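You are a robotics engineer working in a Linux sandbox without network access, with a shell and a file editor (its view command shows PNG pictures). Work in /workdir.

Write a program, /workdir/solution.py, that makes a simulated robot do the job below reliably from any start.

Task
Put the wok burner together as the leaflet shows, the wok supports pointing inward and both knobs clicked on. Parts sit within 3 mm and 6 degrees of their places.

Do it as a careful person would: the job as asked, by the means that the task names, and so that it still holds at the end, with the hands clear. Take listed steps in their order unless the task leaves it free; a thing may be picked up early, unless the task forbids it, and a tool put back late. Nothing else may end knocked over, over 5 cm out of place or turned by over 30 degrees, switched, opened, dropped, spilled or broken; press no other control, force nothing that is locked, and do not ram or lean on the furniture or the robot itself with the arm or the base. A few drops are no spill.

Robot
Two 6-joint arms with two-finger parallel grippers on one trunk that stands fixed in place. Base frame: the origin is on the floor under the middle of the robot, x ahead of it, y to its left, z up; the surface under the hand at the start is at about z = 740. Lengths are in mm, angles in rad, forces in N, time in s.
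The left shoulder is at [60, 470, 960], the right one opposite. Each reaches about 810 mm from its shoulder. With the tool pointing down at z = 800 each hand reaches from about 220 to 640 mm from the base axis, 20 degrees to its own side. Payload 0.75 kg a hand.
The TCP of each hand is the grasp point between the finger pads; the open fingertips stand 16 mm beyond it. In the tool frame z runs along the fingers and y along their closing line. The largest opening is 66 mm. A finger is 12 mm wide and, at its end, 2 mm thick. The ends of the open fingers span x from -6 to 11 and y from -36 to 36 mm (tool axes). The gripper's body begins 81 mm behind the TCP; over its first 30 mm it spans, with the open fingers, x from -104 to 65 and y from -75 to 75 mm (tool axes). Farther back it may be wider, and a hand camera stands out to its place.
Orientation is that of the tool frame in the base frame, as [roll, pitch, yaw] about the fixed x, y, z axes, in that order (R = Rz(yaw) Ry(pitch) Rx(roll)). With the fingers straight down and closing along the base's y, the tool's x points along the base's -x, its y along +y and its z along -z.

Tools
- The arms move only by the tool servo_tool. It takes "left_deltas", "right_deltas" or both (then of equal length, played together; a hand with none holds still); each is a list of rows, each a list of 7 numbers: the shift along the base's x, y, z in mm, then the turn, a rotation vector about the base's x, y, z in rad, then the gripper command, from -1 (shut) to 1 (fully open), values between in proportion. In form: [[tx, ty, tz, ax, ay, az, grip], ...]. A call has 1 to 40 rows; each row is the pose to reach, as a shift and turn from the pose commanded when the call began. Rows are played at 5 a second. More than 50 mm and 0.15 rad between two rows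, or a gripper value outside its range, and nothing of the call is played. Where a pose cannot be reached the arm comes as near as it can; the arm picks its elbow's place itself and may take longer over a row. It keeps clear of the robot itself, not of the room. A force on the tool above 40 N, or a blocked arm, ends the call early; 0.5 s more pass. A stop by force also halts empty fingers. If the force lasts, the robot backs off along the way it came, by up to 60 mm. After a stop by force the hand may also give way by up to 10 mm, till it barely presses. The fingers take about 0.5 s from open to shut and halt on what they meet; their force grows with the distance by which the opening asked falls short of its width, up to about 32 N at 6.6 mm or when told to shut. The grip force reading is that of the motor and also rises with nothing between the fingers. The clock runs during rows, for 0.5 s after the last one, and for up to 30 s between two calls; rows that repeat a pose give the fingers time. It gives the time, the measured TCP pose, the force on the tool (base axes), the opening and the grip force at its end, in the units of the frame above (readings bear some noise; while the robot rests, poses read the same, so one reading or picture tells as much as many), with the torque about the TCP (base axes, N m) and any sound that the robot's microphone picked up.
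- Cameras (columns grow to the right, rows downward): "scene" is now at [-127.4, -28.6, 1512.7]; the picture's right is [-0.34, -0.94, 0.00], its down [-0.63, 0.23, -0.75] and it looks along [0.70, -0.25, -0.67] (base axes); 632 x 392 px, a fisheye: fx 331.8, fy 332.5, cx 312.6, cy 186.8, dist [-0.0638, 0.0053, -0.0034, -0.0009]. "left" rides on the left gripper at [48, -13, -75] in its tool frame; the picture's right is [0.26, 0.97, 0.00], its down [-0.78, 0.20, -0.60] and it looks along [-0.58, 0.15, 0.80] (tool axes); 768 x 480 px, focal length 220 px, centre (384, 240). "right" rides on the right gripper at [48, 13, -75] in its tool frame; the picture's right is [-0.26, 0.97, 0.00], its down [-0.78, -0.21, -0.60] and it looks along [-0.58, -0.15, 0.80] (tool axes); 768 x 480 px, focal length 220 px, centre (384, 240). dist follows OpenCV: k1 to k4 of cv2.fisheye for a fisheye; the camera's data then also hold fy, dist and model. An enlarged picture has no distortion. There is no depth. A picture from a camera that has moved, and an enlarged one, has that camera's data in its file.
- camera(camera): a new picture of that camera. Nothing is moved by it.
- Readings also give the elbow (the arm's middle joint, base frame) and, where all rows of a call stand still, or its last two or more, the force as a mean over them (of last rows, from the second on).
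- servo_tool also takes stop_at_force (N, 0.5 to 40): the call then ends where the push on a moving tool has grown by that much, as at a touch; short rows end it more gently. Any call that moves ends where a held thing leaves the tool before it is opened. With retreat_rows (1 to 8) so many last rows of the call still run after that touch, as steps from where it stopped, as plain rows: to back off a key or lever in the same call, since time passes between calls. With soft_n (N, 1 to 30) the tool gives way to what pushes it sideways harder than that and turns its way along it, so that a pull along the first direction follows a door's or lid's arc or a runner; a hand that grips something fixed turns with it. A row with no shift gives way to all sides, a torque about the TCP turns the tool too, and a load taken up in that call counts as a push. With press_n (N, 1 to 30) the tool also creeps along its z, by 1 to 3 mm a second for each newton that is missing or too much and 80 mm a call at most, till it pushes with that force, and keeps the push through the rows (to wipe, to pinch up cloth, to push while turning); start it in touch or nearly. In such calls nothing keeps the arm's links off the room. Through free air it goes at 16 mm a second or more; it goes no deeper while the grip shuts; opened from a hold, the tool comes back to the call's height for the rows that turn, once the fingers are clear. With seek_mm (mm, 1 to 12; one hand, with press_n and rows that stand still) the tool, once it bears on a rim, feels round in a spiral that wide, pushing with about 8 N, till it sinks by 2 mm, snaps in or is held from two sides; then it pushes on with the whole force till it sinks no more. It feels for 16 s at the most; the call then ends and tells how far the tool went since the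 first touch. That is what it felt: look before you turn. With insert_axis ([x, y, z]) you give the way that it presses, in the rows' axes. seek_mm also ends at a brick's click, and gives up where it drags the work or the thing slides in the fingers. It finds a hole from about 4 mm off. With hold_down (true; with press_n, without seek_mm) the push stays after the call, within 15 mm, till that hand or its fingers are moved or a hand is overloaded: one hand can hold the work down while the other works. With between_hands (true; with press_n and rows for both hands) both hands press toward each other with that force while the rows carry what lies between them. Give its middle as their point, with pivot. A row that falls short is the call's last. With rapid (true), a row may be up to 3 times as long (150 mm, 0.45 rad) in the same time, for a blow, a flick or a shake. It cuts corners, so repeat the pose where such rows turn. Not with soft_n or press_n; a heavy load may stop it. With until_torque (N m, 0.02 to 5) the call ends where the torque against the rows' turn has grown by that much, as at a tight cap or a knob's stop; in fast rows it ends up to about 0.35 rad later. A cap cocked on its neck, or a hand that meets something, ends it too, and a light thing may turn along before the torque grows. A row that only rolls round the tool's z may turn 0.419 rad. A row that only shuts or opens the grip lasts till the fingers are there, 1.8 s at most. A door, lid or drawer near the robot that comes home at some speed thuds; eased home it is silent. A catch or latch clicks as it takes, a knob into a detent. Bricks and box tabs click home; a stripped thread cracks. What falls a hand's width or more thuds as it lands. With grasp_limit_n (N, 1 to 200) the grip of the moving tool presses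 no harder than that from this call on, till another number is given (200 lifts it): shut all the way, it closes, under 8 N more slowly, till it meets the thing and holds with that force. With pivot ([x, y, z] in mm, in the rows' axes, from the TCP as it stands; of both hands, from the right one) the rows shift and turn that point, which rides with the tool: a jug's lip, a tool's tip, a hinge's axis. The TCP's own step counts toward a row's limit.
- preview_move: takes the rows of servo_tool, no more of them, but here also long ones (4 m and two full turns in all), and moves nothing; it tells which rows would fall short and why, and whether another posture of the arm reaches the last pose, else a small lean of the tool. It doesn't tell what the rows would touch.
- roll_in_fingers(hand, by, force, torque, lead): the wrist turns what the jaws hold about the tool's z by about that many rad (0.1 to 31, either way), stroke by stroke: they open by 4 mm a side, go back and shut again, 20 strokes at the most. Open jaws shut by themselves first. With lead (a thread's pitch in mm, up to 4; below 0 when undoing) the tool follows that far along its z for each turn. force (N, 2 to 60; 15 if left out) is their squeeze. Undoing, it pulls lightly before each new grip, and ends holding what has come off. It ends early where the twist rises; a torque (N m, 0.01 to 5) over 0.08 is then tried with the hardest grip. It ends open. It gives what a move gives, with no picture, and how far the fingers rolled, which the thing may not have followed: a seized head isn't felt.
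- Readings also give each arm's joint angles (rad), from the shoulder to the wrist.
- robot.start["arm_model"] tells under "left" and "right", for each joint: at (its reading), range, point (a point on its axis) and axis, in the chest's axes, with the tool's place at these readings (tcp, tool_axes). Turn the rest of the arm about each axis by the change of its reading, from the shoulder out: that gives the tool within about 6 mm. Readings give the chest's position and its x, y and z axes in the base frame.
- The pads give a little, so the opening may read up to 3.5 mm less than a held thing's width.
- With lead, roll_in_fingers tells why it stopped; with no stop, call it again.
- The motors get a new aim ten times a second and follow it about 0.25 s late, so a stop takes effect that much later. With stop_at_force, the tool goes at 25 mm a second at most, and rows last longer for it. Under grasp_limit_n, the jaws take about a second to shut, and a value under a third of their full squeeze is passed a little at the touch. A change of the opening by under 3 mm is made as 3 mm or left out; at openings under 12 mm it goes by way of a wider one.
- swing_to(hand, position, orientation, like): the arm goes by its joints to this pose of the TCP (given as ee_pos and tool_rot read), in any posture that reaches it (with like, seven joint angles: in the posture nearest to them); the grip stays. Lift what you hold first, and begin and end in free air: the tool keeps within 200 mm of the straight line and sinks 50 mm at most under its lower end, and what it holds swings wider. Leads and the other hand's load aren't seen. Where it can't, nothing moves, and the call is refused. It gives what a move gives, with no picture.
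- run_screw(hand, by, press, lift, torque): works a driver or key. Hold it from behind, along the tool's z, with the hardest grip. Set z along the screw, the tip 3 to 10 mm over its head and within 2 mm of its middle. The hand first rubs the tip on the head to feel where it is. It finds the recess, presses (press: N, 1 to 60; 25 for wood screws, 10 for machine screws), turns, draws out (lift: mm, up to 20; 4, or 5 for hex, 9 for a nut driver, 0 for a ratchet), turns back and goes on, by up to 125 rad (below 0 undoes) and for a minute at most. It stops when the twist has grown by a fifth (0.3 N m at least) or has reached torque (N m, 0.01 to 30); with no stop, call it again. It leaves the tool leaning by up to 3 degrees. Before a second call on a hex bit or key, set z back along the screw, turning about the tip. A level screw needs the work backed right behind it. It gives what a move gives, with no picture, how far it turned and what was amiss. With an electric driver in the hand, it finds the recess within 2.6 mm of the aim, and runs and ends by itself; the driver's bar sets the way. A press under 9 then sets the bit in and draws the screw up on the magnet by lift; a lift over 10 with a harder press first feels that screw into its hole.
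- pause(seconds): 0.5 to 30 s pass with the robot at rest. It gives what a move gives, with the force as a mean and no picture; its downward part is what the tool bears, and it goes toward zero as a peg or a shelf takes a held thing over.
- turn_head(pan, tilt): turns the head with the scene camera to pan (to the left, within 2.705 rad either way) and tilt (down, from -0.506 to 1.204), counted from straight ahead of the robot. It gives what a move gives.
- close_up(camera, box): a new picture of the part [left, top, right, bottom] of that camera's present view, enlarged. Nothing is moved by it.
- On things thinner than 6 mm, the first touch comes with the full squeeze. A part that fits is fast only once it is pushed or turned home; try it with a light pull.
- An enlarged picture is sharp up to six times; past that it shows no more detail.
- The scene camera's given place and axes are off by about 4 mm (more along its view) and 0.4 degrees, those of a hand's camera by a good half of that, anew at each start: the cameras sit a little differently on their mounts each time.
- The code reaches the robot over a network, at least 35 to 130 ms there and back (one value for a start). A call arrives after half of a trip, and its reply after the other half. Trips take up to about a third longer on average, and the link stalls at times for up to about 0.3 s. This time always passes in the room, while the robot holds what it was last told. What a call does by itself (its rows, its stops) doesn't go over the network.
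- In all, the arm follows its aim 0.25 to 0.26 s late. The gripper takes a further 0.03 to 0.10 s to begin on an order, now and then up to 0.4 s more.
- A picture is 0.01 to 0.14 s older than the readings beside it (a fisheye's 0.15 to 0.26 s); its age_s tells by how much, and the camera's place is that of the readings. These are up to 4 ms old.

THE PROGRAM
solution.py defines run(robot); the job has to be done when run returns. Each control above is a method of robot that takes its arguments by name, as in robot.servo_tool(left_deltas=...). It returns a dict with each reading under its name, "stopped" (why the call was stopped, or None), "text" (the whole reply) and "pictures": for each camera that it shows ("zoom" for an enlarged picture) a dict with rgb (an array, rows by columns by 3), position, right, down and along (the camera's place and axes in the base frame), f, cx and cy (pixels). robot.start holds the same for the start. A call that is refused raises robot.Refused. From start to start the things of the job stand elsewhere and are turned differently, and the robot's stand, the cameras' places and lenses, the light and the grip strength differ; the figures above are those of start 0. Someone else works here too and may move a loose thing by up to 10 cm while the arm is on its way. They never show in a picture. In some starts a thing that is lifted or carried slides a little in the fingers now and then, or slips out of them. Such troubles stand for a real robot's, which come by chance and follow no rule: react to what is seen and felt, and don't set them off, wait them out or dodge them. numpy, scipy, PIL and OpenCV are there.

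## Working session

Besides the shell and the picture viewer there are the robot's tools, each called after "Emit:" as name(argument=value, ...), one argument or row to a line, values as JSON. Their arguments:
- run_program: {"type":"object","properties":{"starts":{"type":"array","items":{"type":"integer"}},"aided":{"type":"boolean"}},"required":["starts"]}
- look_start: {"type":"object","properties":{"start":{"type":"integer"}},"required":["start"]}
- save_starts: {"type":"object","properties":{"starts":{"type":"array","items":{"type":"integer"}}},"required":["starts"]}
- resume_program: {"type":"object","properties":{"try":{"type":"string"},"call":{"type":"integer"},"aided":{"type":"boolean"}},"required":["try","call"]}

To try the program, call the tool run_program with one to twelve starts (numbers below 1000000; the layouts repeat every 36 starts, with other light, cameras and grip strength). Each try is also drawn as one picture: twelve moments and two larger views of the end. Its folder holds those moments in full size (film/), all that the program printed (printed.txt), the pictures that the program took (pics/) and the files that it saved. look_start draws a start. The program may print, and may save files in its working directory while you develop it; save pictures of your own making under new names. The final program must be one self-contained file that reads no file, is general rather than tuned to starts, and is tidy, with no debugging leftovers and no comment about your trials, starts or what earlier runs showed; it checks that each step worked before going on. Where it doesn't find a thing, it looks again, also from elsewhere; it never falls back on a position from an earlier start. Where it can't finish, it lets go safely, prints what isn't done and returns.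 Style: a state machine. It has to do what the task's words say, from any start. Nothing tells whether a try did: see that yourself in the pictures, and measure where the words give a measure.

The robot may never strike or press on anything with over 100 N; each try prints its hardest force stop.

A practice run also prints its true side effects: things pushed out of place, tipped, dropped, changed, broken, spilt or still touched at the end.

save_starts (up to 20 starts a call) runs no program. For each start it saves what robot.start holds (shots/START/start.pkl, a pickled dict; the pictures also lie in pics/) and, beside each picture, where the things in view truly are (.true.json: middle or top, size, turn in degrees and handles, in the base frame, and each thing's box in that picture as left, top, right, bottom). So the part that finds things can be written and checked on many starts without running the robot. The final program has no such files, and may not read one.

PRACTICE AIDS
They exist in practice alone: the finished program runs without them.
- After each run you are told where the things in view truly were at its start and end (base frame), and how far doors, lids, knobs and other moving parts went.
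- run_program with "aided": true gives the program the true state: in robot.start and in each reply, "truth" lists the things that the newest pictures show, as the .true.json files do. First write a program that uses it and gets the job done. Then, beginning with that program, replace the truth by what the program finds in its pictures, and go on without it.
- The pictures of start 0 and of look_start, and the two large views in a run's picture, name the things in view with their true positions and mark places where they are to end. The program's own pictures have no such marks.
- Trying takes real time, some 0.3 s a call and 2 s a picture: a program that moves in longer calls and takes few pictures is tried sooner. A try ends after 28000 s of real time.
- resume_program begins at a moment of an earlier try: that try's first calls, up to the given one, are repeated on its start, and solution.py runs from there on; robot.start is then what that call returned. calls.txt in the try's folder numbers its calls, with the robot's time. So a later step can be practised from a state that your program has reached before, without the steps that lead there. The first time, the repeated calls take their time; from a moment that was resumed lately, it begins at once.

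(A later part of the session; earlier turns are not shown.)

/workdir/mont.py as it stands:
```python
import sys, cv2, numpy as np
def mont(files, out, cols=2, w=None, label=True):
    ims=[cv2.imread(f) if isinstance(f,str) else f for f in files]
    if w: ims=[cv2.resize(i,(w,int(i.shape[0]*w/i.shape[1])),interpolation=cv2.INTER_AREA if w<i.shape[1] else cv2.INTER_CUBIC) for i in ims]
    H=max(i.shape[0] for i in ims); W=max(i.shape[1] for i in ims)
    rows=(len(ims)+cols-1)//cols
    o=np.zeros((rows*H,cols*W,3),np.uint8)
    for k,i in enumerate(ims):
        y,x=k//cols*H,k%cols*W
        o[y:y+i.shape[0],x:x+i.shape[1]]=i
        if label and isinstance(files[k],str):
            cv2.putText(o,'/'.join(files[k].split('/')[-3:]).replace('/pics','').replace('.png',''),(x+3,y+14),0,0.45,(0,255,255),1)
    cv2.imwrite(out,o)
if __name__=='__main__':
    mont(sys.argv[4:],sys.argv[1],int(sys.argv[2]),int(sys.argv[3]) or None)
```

```bash
cd /workdir; cat src/i_task.py truthscene.py devhooks.py build.sh dev.py
```

```text
# ---------------------------------------------------------------- the job

def seats_of(kind, frame, head):
    """Where the parts of a kind belong, in order of their numbers."""
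    if kind is LARGE_CAP:
        return [head @ pose(UP * 38)]
    if kind is SMALL_CAP:
        return [head @ upright(0, 0, 38, k * math.pi / 3) @ pose((PIN_CIRCLE, 0, 0)) for k in range(6)]
    if kind is SUPPORT:
        return [frame @ upright(0, 0, PEG_FOOT, k * math.pi / 2) @ upright(POST, POST, 0, math.pi / 4) for k in range(4)]
    return [frame @ {PAN: upright(0, 0, RAIL_TOP), RING: upright(0, 0, RAIL_TOP),
                     HEAD: upright(0, 0, RAIL_TOP + 3, math.pi / 2),
                     RED_KNOB: upright(STEM_X, STEM_Y, VALVE_TOP), BLACK_KNOB: upright(STEM_X, -STEM_Y, VALVE_TOP)}[kind]]


def misfit(kind, seat, T):
    """How a part at T misses its seat: aside (mm), above (mm), by tilt and by turn (rad)."""
    D = inv(seat) @ T
    turn = wrap(yaw_of(D), 2 * math.pi / kind.turns) if kind.turns else 0.0
    return norm(D[:2, 3]), D[2, 3], angle_between(D[:3, 2], UP), abs(turn)


def aligned(kind, seat, T):
    """The seat, turned as nearly like T as the part's symmetry allows."""
    yaw = yaw_of(inv(seat) @ T)
    return seat @ upright(0, 0, 0, yaw - (wrap(yaw, 2 * math.pi / kind.turns) if kind.turns else 0.0))


class Builder:
    """The state machine: each state is a method that returns the next one."""

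    def __init__(self, robot):
        self.robot = robot
        self.arms = [Arm(robot, side) for side in SIDES]
        self.cameras = {arm: HandCamera(arm) for arm in self.arms}
        self.scene = Scene(robot)
        self.plan = None
        self.grasp = None                 # the tool's pose in the frame of the part that it holds
        self.failures = collections.Counter()

    # ------------------------------------------------------------ shorthands

    @property
    def arm(self):
        return self.plan.arm

    @property
    def camera(self):
        return self.cameras[self.plan.arm]

    @property
    def part(self):
        return self.plan.part

    @property
    def kind(self):
        return self.plan.part.kind

    @property
    def held(self):
        """Where the held part is."""
        return self.arm.tool @ inv(self.grasp)

    def seats(self, kind):
        head = self.scene.seated(HEAD)
        return seats_of(kind, self.scene.frame.pose, head[0].pose if head else None)

    def free_seats(self, kind):
        taken = {part.seat for part in self.scene.seated(kind)}
        return {number: seat for number, seat in enumerate(self.seats(kind)) if number not in taken}

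    def relief(self, without=None):
        return Relief([thing for thing in self.scene.things if thing is not without])

    def screens(self, thing, *others):
        """What may hide part of a thing."""
        return [other.body for other in self.scene.things if other not in (thing, self.scene.leaflet, *others)
                and norm(other.middle - thing.middle) < other.kind.radius + thing.kind.radius + 60]

    # ------------------------------------------------------------ motions

    def travel(self, arm, goal):
        for other in self.arms:
            if other is not arm:
                self.park(other)
        points, carried = gripper_points(max(arm.opening, arm.gap)), None
        if self.grasp is not None and arm is self.arm:
            carried = self.part
            points = np.vstack([points, apply(inv(self.grasp), self.kind.shape.edges[::4, :3])])
        stopped = arm.follow(route(arm, goal, self.relief(carried), points), 36.0 if carried is None else 26.0)
        if stopped: trace("STOPPED in travel", stopped)  # dev
        return stopped

    def park(self, arm):
        if not arm.parked:
            arm.follow(route(arm, arm.home, self.relief(), gripper_points(arm.gap)))
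            arm.parked = True

    # ------------------------------------------------------------ states

    def begin(self):
        for arm in self.arms:
            arm.swing_home()
        self.scene.survey()
        return self.calibrate

    def calibrate(self):
        """Each hand looks at the frame from two sides, to learn how its readings err."""
        frame = self.scene.frame
        for arm, camera in self.cameras.items():
            away = frame.middle - arm.chain.shoulder
            heading, far = math.atan2(away[1], away[0]), norm(away[:2])
            for swerve in (-0.4, 0.4):
                place = arm.chain.shoulder + spin(heading, 2)[:, 0] * min(far - 90, 590)
                self.travel(arm, pose((*place[:2], TABLE + 190), tool_turn(heading + swerve, 15 * DEG)))
                if swerve < 0:
                    camera.adjust(frame.middle)
                view = camera.take()
                quality = camera.locate(view, frame, FIXED, self.screens(frame), 48, np.arange(-9, 10, 3) * DEG)
                quality = camera.locate(view, frame, FIXED, self.screens(frame))
                trace("calibrate", arm.side, quality, arm.errors * 1e3, (camera.mount - camera.given)[:3, 3])  # dev
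                show("calibrate", view, [frame.body], [camera.fingers])  # dev
        return self.choose

    def choose(self):
        """Takes stock, and plans the next step of the leaflet."""
        self.plan = self.grasp = None
        for arm in self.arms:
            self.park(arm)
        self.scene.update()
        kind = next((kind for kind in STEPS if self.free_seats(kind)), None)
        if kind is None:
            return self.finish
        if self.failures[kind] > 2 + kind.count:
            return self.finish
        seats, loose = self.free_seats(kind), self.scene.loose(kind)
        reliefs = {part: self.relief(part) for part in loose}
        plans = [plan for part in loose for plan in direct_plans(self.arms, part, seats, reliefs[part])]
        bests = [min((plan for plan in plans if plan.seat == number), key=lambda plan: plan.cost) for number in seats]
        plan = max(bests, key=lambda plan: plan.cost if plan.cost < EASY else -plan.cost)
        if plan.cost >= EASY:
            for part in loose:
                relay = relay_plan(self.arms, part, seats, self.scene.frame, reliefs[part])
                relay.cost += 2.0
                plan = min(plan, relay, key=lambda plan: plan.cost)
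        if not np.isfinite(plan.cost):
            return self.finish
        self.plan = plan
        trace("==", kind.name, plan.arm.side, plan.part.pose[:2, 3], "seat", plan.seat, "spot", None if plan.spot is None else plan.spot[:2, 3], "lean", math.degrees(angle_between(-plan.grasp[:3, 2], UP)), "cost", plan.cost)  # dev
        return self.approach

    def approach(self):
        """Comes down on the part in two stages, looking at it before each."""
        arm, camera, part, grasp = self.arm, self.camera, self.part, self.plan.grasp
        way_in = self.way_in(part.pose @ grasp)
        arm.opening = openings(part.kind)[0]
        self.travel(arm, shifted(part.pose @ grasp, way_in * HOVER))
        for span, yaws, height in ((20, (-0.12, 0, 0.12), self.kind.height - self.kind.hold + 20 - self.kind.pad), (0, (0,), 0)):
            view = camera.take(part.bounds(span + 8))
            before = part.pose  # dev
            quality = camera.locate(view, part, spread(3 if span else 0.3, 0.2, 0.1, 5 if span else 0.5),
                                    self.screens(part), span, yaws if part.kind.turns else (0,))
            trace("look", quality, (part.pose - before)[:3, 3], (arm.tool - part.pose @ grasp)[:3, 3], arm.errors * 1e3)  # dev
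            show("look", view, [part.body], [camera.fingers])  # dev
            if not quality:
                self.failures[part.kind] += 1
                self.scene.stale = True
                return self.choose
            arm.glide(shifted(part.pose @ grasp, way_in * (height + 2)), 10.0)
        for _ in range(3):
            goal = part.pose @ grasp
            if norm(apply(arm.tool, part.kind.grip_point) - apply(goal, part.kind.grip_point)) < 1.2:
                break
            arm.nudge(goal, apply(arm.tool, part.kind.grip_point))
        trace("at grasp", (inv(goal) @ arm.tool)[:3, 3], np.degrees(rotvec(inv(goal) @ arm.tool)))  # dev
        return self.grip

    def way_in(self, tool):
        """The direction from a grip back along the surface that is gripped."""
        return unit(UP - tool[:3, 1] * tool[2, 1]) if self.kind.slant else UP

    def grip(self):
        arm, part = self.arm, self.part
        stopped = arm.fingers(0, 3)
        trace("gap", arm.gap, stopped)  # dev
        self.grasp = inv(part.pose) @ arm.tool
        self.grasp = self.grasp @ pose((0, apply(inv(self.grasp), apply(self.plan.grasp, part.kind.grip_point))[1], 0))
        stopped = arm.glide(shifted(arm.tool, UP * 30), 10.0)
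        if not self.check_hold(self.camera.take(Thing(part.kind, self.held).bounds(8)), spread(2, 2, 5, 5)):
            return self.drop_out
        return self.carry

    def check_hold(self, view, looseness):
        """Measures anew how the part lies in the fingers; false if it is no longer there."""
        screens = [thing.body for thing in self.scene.things if thing.seat is not None or thing is self.scene.frame]
        grasp, quality = self.camera.measure(view, self.kind, self.grasp, looseness, screens)
        change = self.grasp @ inv(grasp)  # dev
        trace("  hold", quality, "gap", self.arm.gap, change[:3, 3], np.degrees(rotvec(change)))  # dev
        if quality > 0.25:
            self.grasp = grasp
        show("hold", view, [(self.kind.shape, self.held)] + ([t.body for t in self.scene.seated(HEAD)] if self.kind in (SMALL_CAP, LARGE_CAP) else [self.scene.frame.body]), [self.camera.fingers])  # dev
        return quality > 0.25

    def drop_out(self):
        self.failures[self.kind] += 1
        self.arm.fingers(openings(self.kind)[0], 3)
        self.grasp = None
        self.scene.stale = True
        return self.choose

    def carry(self):
        plan, kind = self.plan, self.kind
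        target = plan.spot if plan.seat is None else self.seats(kind)[plan.seat]
        if plan.seat is not None or not kind.turns:
            target, cost = easiest_turn(self.arm, kind, target, self.grasp, self.relief(self.part), openings(kind)[1])
            trace("carry cost", cost)  # dev
        if plan.seat is None:
            plan.spot = target
            self.travel(self.arm, shifted(target, UP * 25) @ self.grasp)
            return self.set_down
        self.travel(self.arm, shifted(target, UP * (kind.entry + 16)) @ self.grasp)
        return self.insert

    def set_down(self):
        arm, spot = self.arm, self.plan.spot
        arm.glide(shifted(spot, UP * 8) @ self.grasp, 8.0)
        arm.nudge(shifted(spot, UP * -2) @ self.grasp, self.held[:3, 3], 2.0, False)
        trace("set down", (inv(spot) @ self.held)[:3, 3])  # dev
        self.part.pose = spot
        self.let_go()
        return self.choose

    def let_go(self):
        arm = self.arm
        arm.fingers(openings(self.kind)[1], 3)
        self.grasp = None
        arm.glide(shifted(arm.tool, self.way_in(arm.tool) * HOVER), 10.0)

    def look_at_assembly(self, view, span=0.0):
        """Brings the arm's errors, and the head's pose if caps go on, up to date."""
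        camera, frame = self.camera, self.scene.frame
        held = [] if self.grasp is None else [(self.kind.shape, self.held)]
        quality = camera.locate(view, frame, FIXED, self.screens(frame, self.part) + held, span)
        if self.kind in (LARGE_CAP, SMALL_CAP):
            head = self.scene.seated(HEAD)[0]
            yaws = np.arange(-28, 29, 4) * DEG if span else (0,)
            trace("  frame", quality)  # dev
            quality = camera.locate(view, head, spread(0.4, 0.2, 0.4, 4), self.screens(head, self.part, frame) + held,
                                    min(span, 3), yaws)
            for cap in self.scene.seated(LARGE_CAP) + self.scene.seated(SMALL_CAP):
                cap.pose = self.seats(cap.kind)[cap.seat]
            trace("  head", (inv(frame.pose) @ head.pose)[:3, 3], np.degrees(rotvec(inv(frame.pose) @ head.pose)))  # dev
        trace("  assembly", quality, self.arm.errors * 1e3)  # dev
        return quality

    def insert(self):
        """Lines the part up over its seat by eye, and lowers it."""
        arm, camera, kind = self.arm, self.camera, self.kind
        view = camera.take()
        self.look_at_assembly(view, 12)
        show("wide", view, [self.scene.frame.body], [camera.fingers])  # dev
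        aim = kind.entry + 16
        for attempt in range(12):
            seat = self.seats(kind)[self.plan.seat]
            view = camera.take(np.vstack([Thing(kind, self.held).bounds(8), Thing(kind, seat).bounds(14)]))
            self.look_at_assembly(view)
            if not self.check_hold(view, spread(1.5, 1.5, 3, 3)):
                return self.drop_out
            seat = aligned(kind, self.seats(kind)[self.plan.seat], self.held)
            aside, height, tilt, turn = misfit(kind, seat, self.held)
            trace("insert", attempt, "aim", aim, (inv(seat) @ self.held)[:3, 3], "tilt", tilt / DEG, "turn", turn / DEG)  # dev
            if height < 1.0 or aim < 0 and attempt > 10:
                break
            if height < kind.entry - 3:
                if aim < 0:
                    break
                aim = -2.0
            elif aim > kind.entry and height < kind.entry + 5 and aside < 0.8 and max(tilt, turn) < 1.5 * DEG:
                aim = kind.entry - 7
            else:
                aim = kind.entry + 2.5
            stopped = arm.nudge(seat @ pose(UP * aim) @ self.grasp, self.held[:3, 3], 2.0, aim > kind.entry)
            if stopped: trace("STOPPED", stopped)  # dev
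        if kind in (RED_KNOB, BLACK_KNOB):
            for k in range(4):  # dev
                arm.push(-UP * 7, self.held[:3, 3])  # dev
                trace("push", (inv(seat) @ self.held)[:3, 3], arm.sounds)  # dev
            arm.push(UP * 25, self.held[:3, 3])  # dev
        return self.release

    def release(self):
        part, camera = self.part, self.camera
        part.pose = self.held
        self.let_go()
        self.look_at_assembly(camera.take())
        view = camera.take(part.bounds(12))
        self.look_at_assembly(view)
        match = fit(view, [part.body], part.middle, spread(1.5, 3, 2, 4), (6, 3, 1.2, 0.8), [camera.fingers] + self.screens(part))
        part.pose, part.seat = match.motion @ part.pose, self.plan.seat
        seat = aligned(part.kind, self.seats(part.kind)[part.seat], part.pose)
        trace("placed", match.quality, (inv(seat) @ part.pose)[:3, 3], np.degrees(rotvec(inv(seat) @ part.pose)), self.arm.sounds)  # dev
        show("placed", view, [part.body], [camera.fingers])  # dev
        return self.choose

    def finish(self):
        for arm in self.arms:
            self.park(arm)
        for kind in STEPS:
            missing = kind.count - len(self.scene.seated(kind))
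            if missing:
                print(f"not done: {missing} x {kind.name}")
        return None


EASY = 4.5
FIXED = spread(0.05, 0.05, 0.02, 0.02)


def run(robot):
    builder = Builder(robot)
    state = builder.begin
    while state:
        state = state()


class Scene:
    def __init__(self, robot):
        self.robot = robot; self.parts = []; self.stale = False
    things = property(lambda self: [self.frame, self.leaflet, *self.parts])
    def seated(self, kind): return [p for p in self.parts if p.kind is kind and p.seat is not None]
    def loose(self, kind): return [p for p in self.parts if p.kind is kind and p.seat is None]
    def survey(self):
        r = self.robot.turn_head(pan=-0.1, tilt=0.88); r = self.robot.camera(camera='scene'); v = View(r['pictures']['scene'], (1, 1, 1))
        v = View(r['pictures']['scene'], table_colour(v, (450, -70), 250))
        for y in (-480, -200, 80, 360):
            self.robot.close_up(camera='scene', box=enlargement(v, [(x, y + d, z) for x in (190, 820) for d in (-250, 250) for z in (740, 800)]))
        T = max((scan(v, FRAME.shape, [upright(x, y, 740)], 36, 6) for x in (406, 456, 506) for y in (-145, -95, -45, 5, 55)), key=lambda t: t[1])[0]
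        self.frame = Thing(FRAME, upright(round((T[0, 3] - 6.5) / 50) * 50 + 6.5, round((T[1, 3] - 5) / 50) * 50 + 5, 740)); self.leaflet = Thing(LEAFLET, self.frame.pose @ pose((260, 0, 0)))
        self.stale = True; self.update(self.robot.start['truth'] + r['truth'])
    def update(self, truth=None):
        if not self.stale: return
        self.stale = False; truth = truth or self.robot.camera(camera='scene')['truth']
        NAMES = {'enamel drip pan': PAN, 'burner head': HEAD, 'small flame cap': SMALL_CAP, 'large flame cap': LARGE_CAP, 'wind ring': RING, 'wok support': SUPPORT, 'red valve knob': RED_KNOB, 'black valve knob': BLACK_KNOB}
        for t in truth:
            k = NAMES.get(t['name'])
            if k is None or t['foot_top_z'][0] > 745: continue
            T = upright(t['centre'][0], t['centre'][1], 740, math.radians(t['yaw'])) @ pose((24.5 * (k is SUPPORT), 0, 0))
            near = [p for p in self.loose(k) if norm(p.pose[:2, 3] - T[:2, 3]) < 10]
            if near: near[0].seen = True
            else: self.parts.append(Thing(k, T)); self.parts[-1].seen = True
        for k in STEPS:
            if len(self.loose(k)) + len(self.seated(k)) > k.count: self.parts = [p for p in self.parts if p.kind is not k or p.seat is not None or p.seen]
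        for p in self.parts: p.seen = False


# ---- dev hooks
import os, time, pickle
np.set_printoptions(precision=1, suppress=True, linewidth=200)
_T0 = time.time(); _N = [0]
def trace(*a):
    with open('trace.txt', 'a') as f:
        print(*[('%.2f' % x if isinstance(x, float) else x) for x in a], file=f)
def show(tag, view, bodies, screens=()):
    im = np.clip(view.image * 170, 0, 255).astype(np.uint8)[:, :, ::-1].copy()
    c = Contour(view, bodies, screens, True).search(4)
    if len(c.points):
        ok = agreement(c.offsets, c.merits, np.zeros(len(c.points)), 1.5)[1]
        for p, r, w in zip(c.pixels, c.rims, ok):
            cv2.circle(im, (int(p[0] * 16), int(p[1] * 16)), 12, ((0, 255, 0) if r else (255, 255, 0)) if w > 0.3 else (255, 0, 255), -1, cv2.LINE_AA, 4)
    os.makedirs('v', exist_ok=True); _N[0] += 1
    cv2.imwrite('v/%03d_%s.jpg' % (_N[0], tag), im, [cv2.IMWRITE_JPEG_QUALITY, 88]); trace('      [pic %d]' % _N[0]) if tag in ('placed',) else None
    with open('trace.txt', 'r+') as f:
        s = f.read(); f.seek(len(s) - 1); f.write(' #%d\n' % _N[0])
#!/bin/bash
# build.sh dev [extra files] | final
cd /workdir
if [ "$1" = final ]; then cat src/[a-y]_*.py | grep -v '# dev$' > solution.py
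else shift; cat src/[a-y]_*.py devhooks.py "$@" > solution.py; fi
python3 -m py_compile solution.py && wc -l solution.py
import glob, pickle, json, time, sys
for f in sorted(glob.glob('/workdir/src/[a-y]_*.py')): exec(compile(open(f).read(),f,'exec'))
from mont import mont
np.set_printoptions(precision=2,suppress=True,linewidth=200)
def loadpic(f):
    d=json.load(open(f.replace('.png','.json'))); d['rgb']=cv2.imread(f)[:,:,::-1].copy(); return d
def guess_white(rgb):
    a=rgb[::4,::4].reshape(-1,3).astype(float)+1
    m=(a[:,2]/a[:,0]>0.6)&(a[:,2]/a[:,0]<1.15)&(a.sum(1)>180)
    return np.median(a[m],0)
def mkview(p): 
    v=View(p,guess_white(p['rgb'][:p['rgb'].shape[0]//2])); v.rgb=p['rgb']; return v
def draw(view,bodies,screens=(),k=1,creases=True,crop=None,reach=None):
    im=np.clip(view.image*170,0,255).astype(np.uint8)[:,:,::-1].copy()
    o=np.zeros(2)
    if crop is not None: im=im[crop[1]:crop[3],crop[0]:crop[2]]; o=np.array(crop[:2])
    im=cv2.resize(im,None,fx=k,fy=k,interpolation=cv2.INTER_CUBIC)
    c=Contour(view,bodies,screens,creases)
    ok=np.ones(len(c.points))
    if reach: c.search(reach); ok=agreement(c.offsets,c.merits,np.zeros(len(ok)),1.5)[1]
    for p,r,w in zip(c.pixels,c.rims,ok):
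        q=((p-o+0.5)*k-0.5)*16
        cv2.circle(im,(int(q[0]),int(q[1])),12,((0,255,0) if r else (255,255,0)) if w>0.3 else (255,0,255),-1,cv2.LINE_AA,4)
    return im
def loadlog(run):
    L=pickle.load(open(f'/workdir/runs/{run}/log.pkl','rb'))
    for l in L:
        if 'pic' in l: l['pic']['rgb']=cv2.imdecode(l['pic']['rgb'],1)
    return L
NAMES={'enamel drip pan':PAN,'burner head':HEAD,'small flame cap':SMALL_CAP,'large flame cap':LARGE_CAP,'wind ring':RING,'wok support':SUPPORT,'red valve knob':RED_KNOB,'black valve knob':BLACK_KNOB}
def truething(t):
    T=upright(t['centre'][0],t['centre'][1],740,math.radians(t['yaw'])); k=NAMES[t['name']]
    return Thing(k,T@pose((24.5,0,0)) if k is SUPPORT else T)
def truths(st):
    out={}
    for c in ('scene','left','right'):
        d=json.load(open(f'/workdir/shots/{st}/pics/000_{c}.true.json'))
        for t in (d if isinstance(d,list) else d['things']): out[t['name'],tuple(t['centre'])]=t
    return list(out.values())
```

Emit:
run_program(
  starts=[4,8],
  aided=true,
)

```text
start 4: the program ran to its end; ended at 152 s after 76 calls; force stops 23, the hardest at 58 N; side effects: none; picture: runs/009_start4/film.png
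truly, at the start (base frame, mm): enamel drip pan middle [576.0, -464.0, 749.0], turned 2.0 degrees; burner head middle [264.0, 171.0, 767.0], turned 126.0 degrees; small flame cap middle [384.0, -299.0, 752.0], turned 114.0 degrees; small flame cap middle [293.0, -449.0, 752.0], turned -141.0 degrees; small flame cap middle [304.0, -217.0, 752.0], turned 56.0 degrees; small flame cap middle [229.0, 29.0, 752.0], turned 155.0 degrees; small flame cap middle [392.0, -218.0, 752.0], turned -38.0 degrees; small flame cap middle [495.0, -259.0, 752.0], turned 5.0 degrees; large flame cap middle [268.0, -366.0, 752.0], turned -13.0 degrees; wind ring middle [449.0, 198.0, 770.0], turned -92.0 degrees; wok support middle [412.0, -515.0, 757.0], turned 7.0 degrees; wok support middle [388.0, -421.0, 757.0], turned -59.0 degrees; wok support middle [589.0, 354.0, 757.0], turned -72.0 degrees; wok support middle [392.0, 413.0, 757.0], turned -50.0 degrees; red valve knob middle [260.0, 318.0, 751.0], turned 30.0 degrees; black valve knob middle [624.0, 216.0, 751.0], turned -1.0 degrees
truly, at the end (base frame, mm): enamel drip pan middle [576.0, -464.0, 749.0], turned 2.0 degrees; burner head middle [264.0, 171.0, 767.0], turned 126.0 degrees; small flame cap middle [384.0, -299.0, 752.0], turned 114.0 degrees; small flame cap middle [293.0, -449.0, 752.0], turned -141.0 degrees; small flame cap middle [304.0, -217.0, 752.0], turned 56.0 degrees; small flame cap middle [229.0, 29.0, 752.0], turned 155.0 degrees; small flame cap middle [392.0, -218.0, 752.0], turned -38.0 degrees; small flame cap middle [495.0, -259.0, 752.0], turned 5.0 degrees; large flame cap middle [268.0, -366.0, 752.0], turned -13.0 degrees; wind ring middle [449.0, 198.0, 770.0], turned -92.0 degrees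; wok support middle [412.0, -515.0, 757.0], turned 7.0 degrees; wok support middle [388.0, -421.0, 757.0], turned -59.0 degrees; wok support middle [589.0, 354.0, 757.0], turned -72.0 degrees; wok support middle [392.0, 413.0, 757.0], turned -50.0 degrees; red valve knob middle [260.0, 318.0, 751.0], turned 30.0 degrees; black valve knob middle [624.0, 216.0, 751.0], turned -1.0 degrees
not done: 1 x drip pan
not done: 1 x burner head
not done: 1 x large cap
not done: 6 x small cap
not done: 1 x wind ring
not done: 4 x wok support
not done: 1 x red knob
not done: 1 x black knob

start 8: the program crashed; ended at 175 s after 101 calls; force stops 2, the hardest at 41 N; side effects: burner head is still touched; picture: runs/009_start8/film.png
truly, at the start (base frame, mm): enamel drip pan middle [529.0, -209.0, 749.0], turned -96.0 degrees; burner head middle [379.0, 257.0, 767.0], turned -179.0 degrees; small flame cap middle [280.0, -1.0, 752.0], turned -118.0 degrees; small flame cap middle [401.0, -245.0, 752.0], turned 106.0 degrees; small flame cap middle [352.0, -216.0, 752.0], turned -139.0 degrees; small flame cap middle [339.0, -146.0, 752.0], turned -152.0 degrees; small flame cap middle [377.0, -446.0, 752.0], turned 77.0 degrees; large flame cap middle [482.0, -389.0, 752.0], turned 179.0 degrees; wind ring middle [574.0, 335.0, 770.0], turned 178.0 degrees; wok support middle [362.0, -310.0, 757.0], turned -153.0 degrees; wok support middle [603.0, -340.0, 757.0], turned -23.0 degrees; wok support middle [398.0, 452.0, 757.0], turned -141.0 degrees; wok support middle [652.0, 490.0, 757.0], turned -26.0 degrees; red valve knob middle [339.0, 367.0, 751.0], turned 84.0 degrees; black valve knob middle [425.0, 369.0, 751.0], turned -114.0 degrees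; burner frame middle [440.0, 5.0, 785.0], turned -90.0 degrees
truly, at the end (base frame, mm): enamel drip pan middle [454.0, 8.0, 773.0], turned 2.0 degrees; burner head middle [425.0, 56.0, 796.0], turned 90.0 degrees; small flame cap middle [280.0, -1.0, 752.0], turned -118.0 degrees; small flame cap middle [401.0, -245.0, 752.0], turned 106.0 degrees; small flame cap middle [352.0, -216.0, 752.0], turned -139.0 degrees; small flame cap middle [347.0, -138.0, 752.0], turned -148.0 degrees; small flame cap middle [377.0, -446.0, 752.0], turned 77.0 degrees; small flame cap middle [659.0, -472.0, 752.0], turned -54.0 degrees; large flame cap middle [332.0, -168.0, 753.0], turned 122.0 degrees; wind ring middle [574.0, 335.0, 770.0], turned 178.0 degrees; wok support middle [362.0, -310.0, 757.0], turned -153.0 degrees; wok support middle [603.0, -340.0, 757.0], turned -23.0 degrees; wok support middle [398.0, 452.0, 757.0], turned -141.0 degrees; wok support middle [652.0, 490.0, 757.0], turned -26.0 degrees; red valve knob middle [339.0, 367.0, 751.0], turned 84.0 degrees; black valve knob middle [425.0, 369.0, 751.0], turned -114.0 degrees
Traceback (most recent call last):
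  File "solution.py", line 1411, in run
    state = state()
  File "solution.py", line 1382, in release
    self.let_go()
    ~~~~~~~~~~~^^
  File "solution.py", line 1325, in let_go
    arm.glide(shifted(arm.tool, self.way_in(arm.tool) * HOVER), 10.0)
    ~~~~~~~~~^^^^^^^^^^^^^^^^^^^^^^^^^^^^^^^^^^^^^^^^^^^^^^^^^^^^^^^^
  File "solution.py", line 780, in glide
    return self.follow(self.line(self.tool, goal), speed)
           ~~~~~~~~~~~^^^^^^^^^^^^^^^^^^^^^^^^^^^^^^^^^^^
  File "solution.py", line 770, in follow
    return self.track(np.array([np.interp(marks, length, column) for column in np.array(dense).T]).T)
           ~~~~~~~~~~^^^^^^^^^^^^^^^^^^^^^^^^^^^^^^^^^^^^^^^^^^^^^^^^^^^^^^^^^^^^^^^^^^^^^^^^^^^^^^^^
  File "solution.py", line 748, in track
    stopped = self.play(commands)
  File "solution.py", line 729, in play
    reply = self.robot.servo_tool(**{self.side + "_deltas": rows})
Refused: row 1 steps farther than a row can; nothing moved
```

```bash
cd /workdir; cat runs/009_start4/trace.txt; echo; cat runs/009_start8/trace.txt; cat runs/009_start4/calls.txt | cut -c1-200 | head -80
```

```text
calibrate left 0.75 [ 21.2 -20.9  16.6 -80.3 -14.8  16.8] [0.6 1.2 0.1] #1
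calibrate left 0.82 [ 20.9 -22.5  18.3 -79.7 -18.4  15.3] [0.6 1.2 0.1] #2
calibrate right 0.76 [ -7.5   3.7 -10.2   7.2  21.  -37.1] [ 0.9 -0.2  0.9] #3
calibrate right 0.72 [ -8.    4.3 -11.9   6.3  23.1 -35.9] [ 0.9 -0.2  0.9] #4
== drip pan right [ 576. -464.] seat 0 spot None lean 23.16 cost 0.16
STOPPED in travel stopped in row 19 (right hand): the force on the tool passed its limit at 58 N (the readings are from after the stop); the commanded pose is now the measured one
look 0.72 [-0.9 -1.8  0. ] [ 2.6 -9.4 76.5] [ -5.4   6.3 -11.6   7.6  22.4 -36.1] #5
look 0.70 [ 0. -0. -0.] [  8.5 -10.4  77.7] [ -5.4   5.8 -11.2   7.6  22.6 -36.5] #6
at grasp [-35.1  24.1 -72.5] [-1.6 -7.9 -0.9]
gap 0.00 None
  hold 0.08 gap 0.00 [-3.4 -0.1 -1.5] [-0.6 -1.2  2.7] #7
== drip pan right [ 575.1 -465.8] seat 0 spot None lean 23.16 cost 0.16
look 0.74 [ 1.2 -0.5 -0.1] [  1.6 -10.9  76.2] [ -5.2   3.8 -12.2   7.5  23.8 -35.6] #8
look 0.70 [-0.2  0.   0.1] [  5.8 -10.7  77.2] [ -5.6   7.  -13.8   7.5  22.4 -34.2] #9
at grasp [-34.2  23.5 -72.3] [-1.2 -7.2 -0.1]
gap 0.00 None
  hold 0.07 gap 0.00 [-2.7  1.2  0.4] [0.7 1.4 0.4] #10
== drip pan right [ 576.1 -466.3] seat 0 spot None lean 23.16 cost 0.16
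STOPPED in travel stopped in row 19 (right hand): the force on the tool passed its limit at 55 N (the readings are from after the stop); the commanded pose is now the measured one
look 0.74 [ 0.1  0.2 -0. ] [ 1.3 -9.9 76.6] [ -5.7   6.8 -13.8   7.6  22.4 -34.2] #11
look 0.71 [ 0. -0.  0.] [  4.7 -10.7  77.1] [ -5.4   7.1 -13.7   7.6  22.4 -34.4] #12
at grasp [-32.6  23.1 -72.6] [-1.2 -8.1 -0.3]
gap 0.00 None
  hold 0.06 gap 0.00 [-0.8  1.5 -1.2] [ 0.6  1.3 -0.6] #13
== drip pan right [ 576.2 -466.1] seat 0 spot None lean 23.16 cost 0.16
STOPPED in travel stopped in row 20 (right hand): the force on the tool passed its limit at 40 N (the readings are from after the stop); the commanded pose is now the measured one
look 0.76 [-0.1  0.1 -0. ] [-2.7 -9.3 76.4] [ -5.3   6.8 -13.8   7.1  22.6 -34.1] #14
look 0.72 [-0. -0.  0.] [  1.  -10.3  76.4] [ -5.3   7.2 -13.8   7.5  22.5 -34. ] #15
at grasp [-32.4  24.  -72.4] [-1.2 -8.1 -0.3]
gap 0.00 None
  hold 0.08 gap 0.00 [ 0.1  1.1 -0.6] [ 0.9  4.1 -3.2] #16

calibrate left 0.76 [ -7.5  -9.8  11.   -6.7 -32.9  -6.9] [-3.  -0.4  0.3] #1
calibrate left 0.74 [ -6.8  -9.4  12.4  -8.3 -33.   -6.4] [-3.  -0.4  0.3] #2
calibrate right 0.71 [ -8.6   5.5 -18.9   8.4  35.1  30. ] [ 2.4 -1.1  0.9] #3
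calibrate right 0.68 [-10.    3.5 -17.6  11.8  40.7  31. ] [ 2.4 -1.1  0.9] #4
== drip pan right [ 529. -209.] seat 0 spot None lean 21.56 cost 0.20
look 0.80 [ 1.  -1.2  0. ] [-17.2   8.5  42.4] [ -8.    6.  -17.3  15.6  36.6  32.4] #5
look 0.81 [ 0. -0.  0.] [-3.7  1.1 16.8] [ -6.9   6.  -16.5  15.9  36.3  33. ] #6
at grasp [-0.2  0.1  0.4] [-0.2  0.1  0.1]
gap 2.00 None
  hold 0.83 gap 2.00 [-1.5  1.6 -2.5] [-1.9  0.6  1.4] #7
carry cost 0.70
  assembly 0.42 [-12.5   0.   -7.7  10.9  38.   28.6] #8
  assembly 0.44 [-12.3  -0.1  -7.6  10.4  37.9  29.3]
  hold 0.81 gap 2.00 [-0.  -0.1 -0.1] [-0.2  0.1  0. ] #9
insert 0 aim 48.30 [ 2.8 -6.7 45.1] tilt 0.78 turn 0.00
  assembly 0.42 [-12.2   0.7  -8.2  10.2  38.2  30.1]
  hold 0.80 gap 2.00 [0.  0.1 0.7] [ 0.5 -0.2  0. ] #10
insert 1 aim 34.80 [ 0.2 -2.9 31.5] tilt 0.63 turn 0.00
  assembly 0.42 [-12.5   0.   -7.3   9.9  37.9  30.2]
  hold 0.80 gap 2.00 [-0.1 -0.1 -0.3] [-0.2  0.1  0. ] #11
insert 2 aim 34.80 [ 1.2 -0.2 31.9] tilt 0.89 turn 0.00
  assembly 0.44 [-12.2   0.9  -8.6  10.2  38.1  30.2]
  hold 0.81 gap 2.00 [ 0.3 -0.1  0.3] [ 0.3  0.  -0.2] #12
insert 3 aim 34.80 [-2.1 -1.4 31. ] tilt 1.06 turn 0.00
  assembly 0.41 [-12.2   0.1  -7.3  10.   38.2  30.2]
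  hold 0.81 gap 2.00 [-0.1  0.1 -0.4] [-0.3  0.1  0.1] #13
insert 4 aim 34.80 [-1.3 -0.2 32.1] tilt 0.86 turn 0.00
  assembly 0.43 [-12.3   0.8  -8.    9.6  37.6  30.4]
  hold 0.80 gap 2.00 [-0.   0.  -0.1] [-0.1  0.   0. ] #14
insert 5 aim 34.80 [-0.7 -0.4 32.4] tilt 0.61 turn 0.00
  assembly 0.42 [-12.3   1.2  -8.4   9.5  37.3  30.5]
  hold 0.80 gap 2.00 [-0.1 -0.1  0. ] [-0.1  0.   0.1] #15
insert 6 aim 34.80 [-0.7 -0.5 32.6] tilt 0.51 turn 0.00
  assembly 0.42 [-12.1   0.4  -7.3   9.7  37.7  30.3]
  hold 0.79 gap 2.00 [-0.  0. -0.] [-0.  0.  0.] #16
insert 7 aim 34.80 [-0.5 -0.5 33. ] tilt 0.47 turn 0.00
  assembly 0.42 [-12.4   0.5  -7.9  10.1  39.   30.1]
  hold 0.82 gap 2.00 [0.1 0.1 0.8] [ 0.6 -0.2 -0. ] #17
insert 8 aim 25.30 [-0.5 -0.3 25.1] tilt 0.85 turn 0.00
  assembly 0.59 [-12.7   0.3  -8.9  10.1  41.3  29.8]
  hold 0.81 gap 2.00 [-0.1 -0.2 -0.4] [-0.4  0.1  0. ] #18
insert 9 aim -2.00 [-0.5 -0.2  0.5] tilt 0.36 turn 0.00
  assembly 0.00 [-12.7   0.3  -8.9  10.1  41.3  29.8]
  assembly 0.00 [-12.7   0.3  -8.9  10.1  41.3  29.8]
placed 0.82 [-0.7 -0.6  0.6] [ 0.1 -0.  -0. ] 
      [pic 19] #19
== burner head left [379. 257.] seat 0 spot None lean 20.00 cost 0.86
look 0.72 [1.  0.3 0. ] [-0.4 -0.  44.5] [ -7.5  -7.1  12.2  -9.9 -39.3  -4.2] #20
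look 0.71 [-0.   0.   0.1] [-1.3  1.6 18.6] [ -7.   -5.6  12.  -11.3 -40.5  -3.2] #21
at grasp [-0.4  0.9 -0.4] [0.  0.1 0.1]
gap 15.50 None
  hold 0.79 gap 15.50 [-0.4  0.7  0.3] [ 0.2 -0.  -0.3] #22
carry cost inf
  assembly 0.39 [ -9.3  -6.7  15.9  -9.7 -29.    1.7] #23
  assembly 0.35 [ -9.5  -6.9  16.4  -9.1 -29.3   1.1]
  hold 0.75 gap 15.50 [0.  0.2 0. ] [ 0.1 -0.  -0. ] #24
insert 0 aim 45.30 [45.6 43.  35.9] tilt 0.37 turn 0.56
  assembly 0.38 [ -5.6  -8.3   9.3  -9.2 -34.5  -0.3]
  hold 0.31 gap 15.50 [ 0.3 -5.6 -1.2] [-5.6 -0.8  7. ] #25
insert 1 aim 31.80 [50.2 34.7 10. ] tilt 12.29 turn 9.04
  assembly 0.56 [ -4.2  -5.7  14.4 -15.8 -33.7   7.2]
  hold 0.66 gap 15.30 [-0.9 -4.9  1.9] [-5.5  1.9  2.1] #26
insert 2 aim -2.00 [44.3 30.3  2.5] tilt 10.04 turn 1.12
  assembly 0.34 [ -4.1  -8.   18.1 -14.4 -35.9   7.8]
  assembly 0.33 [ -4.4 -10.9  24.2 -14.  -40.1   8.9]
placed 0.66 [44.9 30.2  1.7] [-5.5  5.3  1.3] 
      [pic 27] #27
== large cap right [ 482. -389.] seat 0 spot None lean 30.00 cost 1.50
look 0.00 [0. 0. 0.] [-0.   0.8 44.1] [-12.7   0.3  -8.9  10.1  41.3  29.8] #28
== large cap right [ 434. -316.] seat 0 spot None lean 30.00 cost 1.55
look 0.78 [-1.3 -2.7  0. ] [ 0.7  9.1 44.9] [ -9.7   0.4 -11.7  12.5  37.6  29.6] #29
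look 0.74 [ 0. -0.  0.] [ 0.1  0.7 22. ] [ -9.7   0.9 -11.4  13.2  37.   29.5] #30
at grasp [-0.2 -0.8  0.1] [-0.1  0.2 -0.1]
gap 30.40 None
  hold 0.69 gap 30.40 [0.8 1.2 0.5] [ 0.3 -0.2  0. ] #31
carry cost inf
STOPPED in travel stopped in row 27 (right hand): the force on the tool passed its limit at 40 N (the readings are from after the stop) (hand on the other arm); the commanded pose is now the measured one
  frame 0.43
  head [-30.2  44.9  29.7] [-8.5 -0.2 91.2]
  assembly 0.00 [-17.1   2.4 -13.9   9.6  33.9  31.7] #32
  frame 0.40
  head [-30.2  44.9  29.7] [-8.5 -0.2 91.2]
  assembly 0.00 [-16.9   4.5 -16.8   9.6  35.9  33.5]
  hold 0.66 gap 30.40 [-0.1  0.2 -0.1] [0.2 0.1 0. ] #33
insert 0 aim 33 [-155.2  -57.8   38.2] tilt 13.64 turn 0.00
  frame 0.99
  head [-30.2  44.9  29.7] [-8.5 -0.2 91.2]
  assembly 0.00 [-17.1   5.8 -11.2   7.8  37.1  33.8]
  hold 0.76 gap 30.40 [ 0.2 -0.   0.1] [ 0.2 -0.2 -0. ] #34
insert 1 aim 19.50 [-252.1   79.6  -12. ] tilt 11.04 turn 0.00
1 1.8 s swing_to
2 3.5 s swing_to
3 4.8 s turn_head
4 4.8 s camera
5 4.9 s close_up
6 5.0 s close_up
7 5.1 s close_up
8 5.1 s close_up
9 10.3 s servo_tool
10 10.3 s camera
11 10.5 s camera
12 13.9 s servo_tool
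13 14.0 s camera
14 19.2 s servo_tool
15 23.0 s servo_tool
16 23.1 s camera
17 23.2 s camera
18 26.6 s servo_tool
19 26.7 s camera
20 31.6 s servo_tool
21 36.3 s servo_tool
22 36.3 s close_up
23 39.3 s servo_tool
24 39.4 s close_up
25 41.6 s servo_tool
26 46.2 s servo_tool
27 50.8 s servo_tool
28 55.5 s servo_tool
29 56.9 s servo_tool
30 58.7 s servo_tool
31 58.7 s close_up
32 60.2 s servo_tool
33 64.0 s servo_tool
34 64.1 s camera
35 68.6 s servo_tool
36 68.7 s close_up
37 70.6 s servo_tool
38 70.7 s close_up
39 73.0 s servo_tool
40 76.5 s servo_tool
41 80.7 s servo_tool
42 84.9 s servo_tool
43 86.2 s servo_tool
44 88.0 s servo_tool
45 88.1 s close_up
46 89.6 s servo_tool
47 93.4 s servo_tool
48 93.5 s camera
49 98.2 s servo_tool
50 98.3 s close_up
51 100.3 s servo_tool
52 100.4 s close_up
53 102.4 s servo_tool
54 106.4 s servo_tool
55 110.1 s servo_tool
56 114.4 s servo_tool
57 115.7 s servo_tool
58 117.5 s servo_tool
59 117.6 s close_up
60 119.1 s servo_tool
61 122.9 s servo_tool
62 123.0 s camera
63 127.8 s servo_tool
64 127.9 s close_up
65 129.8 s servo_tool
66 129.9 s close_up
67 131.8 s servo_tool
68 135.8 s servo_tool
69 139.7 s servo_tool
70 143.8 s servo_tool
71 145.1 s servo_tool
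72 146.9 s servo_tool
73 147.0 s close_up
74 148.4 s servo_tool
75 152.3 s servo_tool
76 152.3 s camera
```

View /workdir/runs/009_start4/film.png

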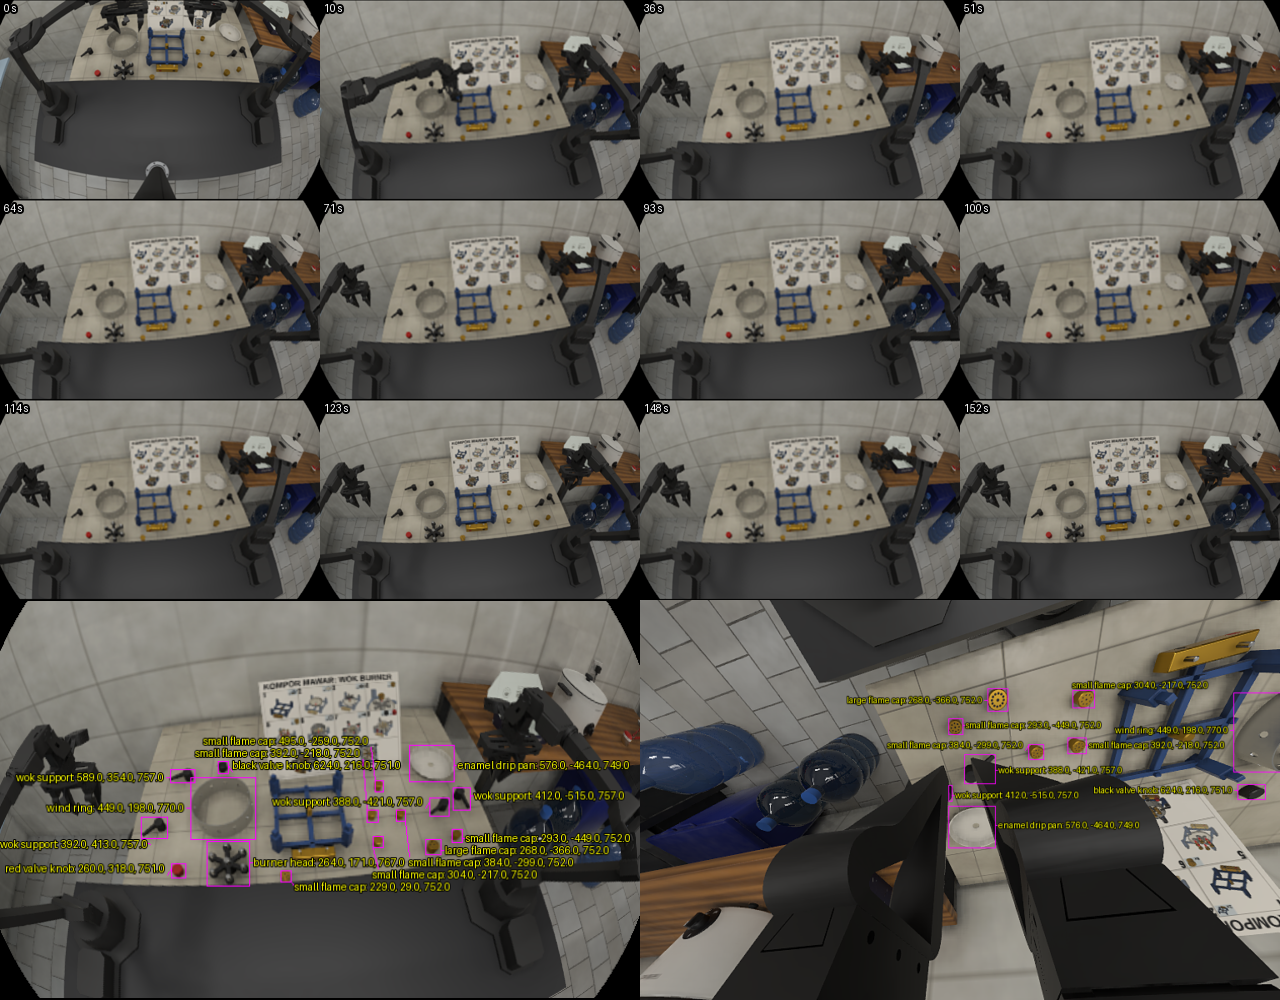

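View /workdir/runs/009_start8/film.png

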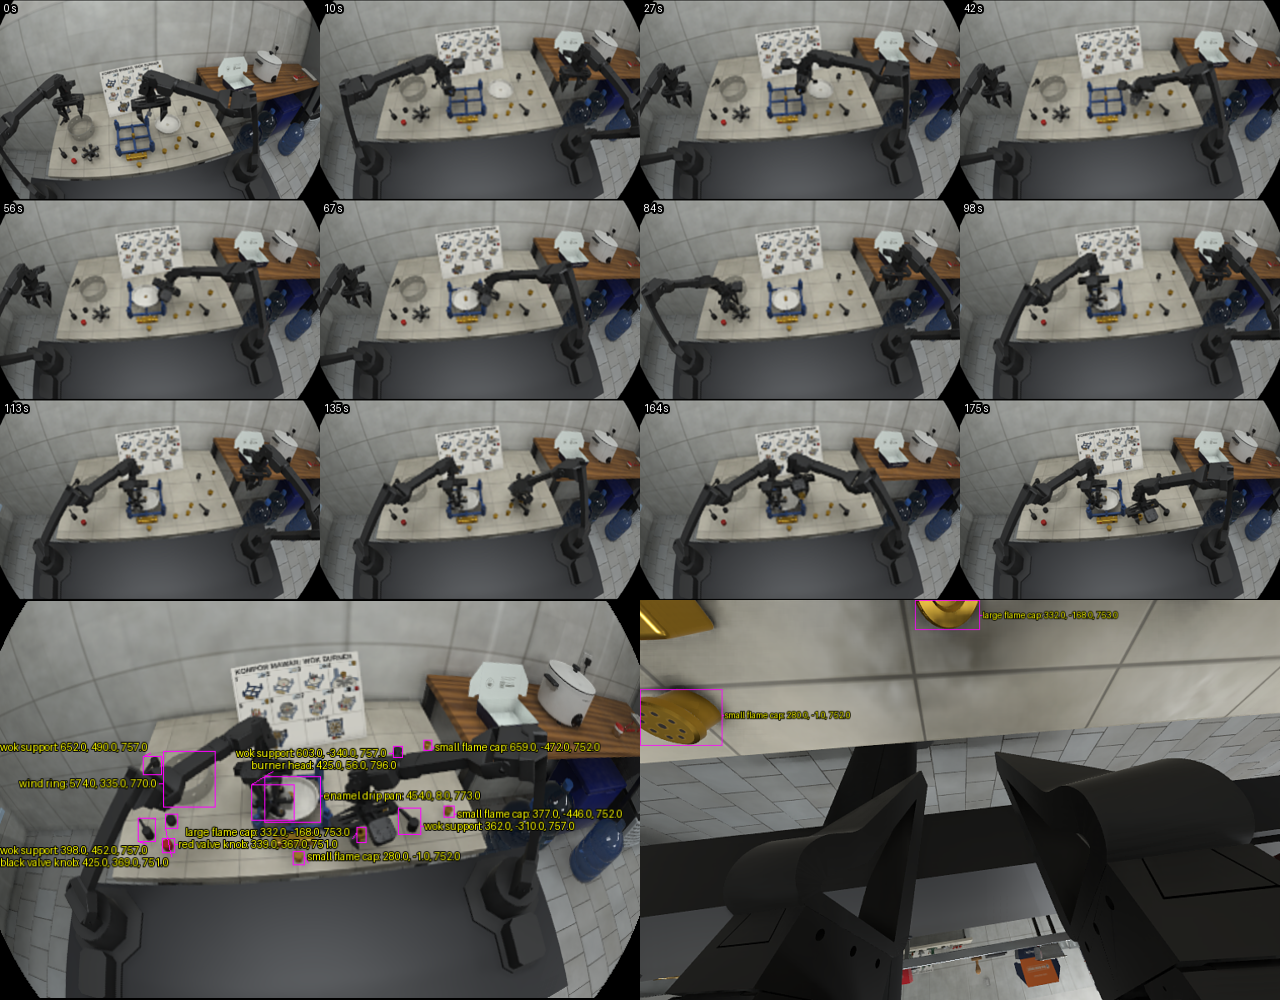

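```bash
cd /workdir; ls runs/009_start4/pics runs/009_start4/film | head -60; python3 mont.py v/m.png 2 800 runs/009_start4/pics/*00[4-8]*.png; sed -n 1,200p runs/009_start8/calls.txt | tail -50 | cut -c1-250
```

```text
runs/009_start4/film:
00_0s.png
01_10s.png
02_36s.png
03_51s.png
04_64s.png
05_71s.png
06_93s.png
07_100s.png
08_114s.png
09_123s.png
10_148s.png
11_152s.png

runs/009_start4/pics:
000_left.json
000_left.png
000_right.json
000_right.png
000_scene.json
000_scene.png
004_scene.json
004_scene.png
005_zoom.json
005_zoom.png
006_zoom.json
006_zoom.png
007_zoom.json
007_zoom.png
008_zoom.json
008_zoom.png
011_left.json
011_left.png
012_left.json
012_left.png
014_left.json
014_left.png
018_right.json
018_right.png
019_right.json
019_right.png
022_right.json
022_right.png
026_zoom.json
026_zoom.png
028_zoom.json
028_zoom.png
038_zoom.json
038_zoom.png
042_scene.json
042_scene.png
044_zoom.json
044_zoom.png
047_zoom.json
047_zoom.png
056_zoom.json
056_zoom.png
060_scene.json
060_scene.png
062_zoom.json
51 68.4 s servo_tool
52 70.4 s servo_tool
53 70.5 s camera
54 70.8 s close_up
55 77.5 s servo_tool
56 78.9 s servo_tool
57 84.3 s servo_tool
58 84.4 s close_up
59 86.3 s servo_tool
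60 86.4 s close_up
61 88.0 s servo_tool
62 88.8 s servo_tool
63 90.2 s servo_tool
64 92.0 s servo_tool
65 92.1 s close_up
66 98.2 s servo_tool
67 98.3 s camera
68 98.6 s close_up
69 105.7 s servo_tool
70 105.8 s close_up
71 112.9 s servo_tool
72 113.0 s close_up
73 114.5 s servo_tool
74 115.3 s servo_tool
75 115.4 s camera
76 115.6 s close_up
77 116.9 s servo_tool
78 117.8 s servo_tool
79 122.5 s servo_tool
80 122.6 s close_up
81 127.2 s servo_tool
82 127.3 s camera
83 131.8 s servo_tool
84 131.9 s close_up
85 133.6 s servo_tool
86 133.7 s close_up
87 135.4 s servo_tool
88 136.2 s servo_tool
89 137.7 s servo_tool
90 139.5 s servo_tool
91 139.6 s close_up
92 147.8 s servo_tool
93 153.7 s servo_tool
94 153.8 s camera
95 154.2 s close_up
96 163.7 s servo_tool
97 172.3 s servo_tool
98 173.5 s servo_tool
99 173.6 s close_up
100 175.2 s servo_tool
```

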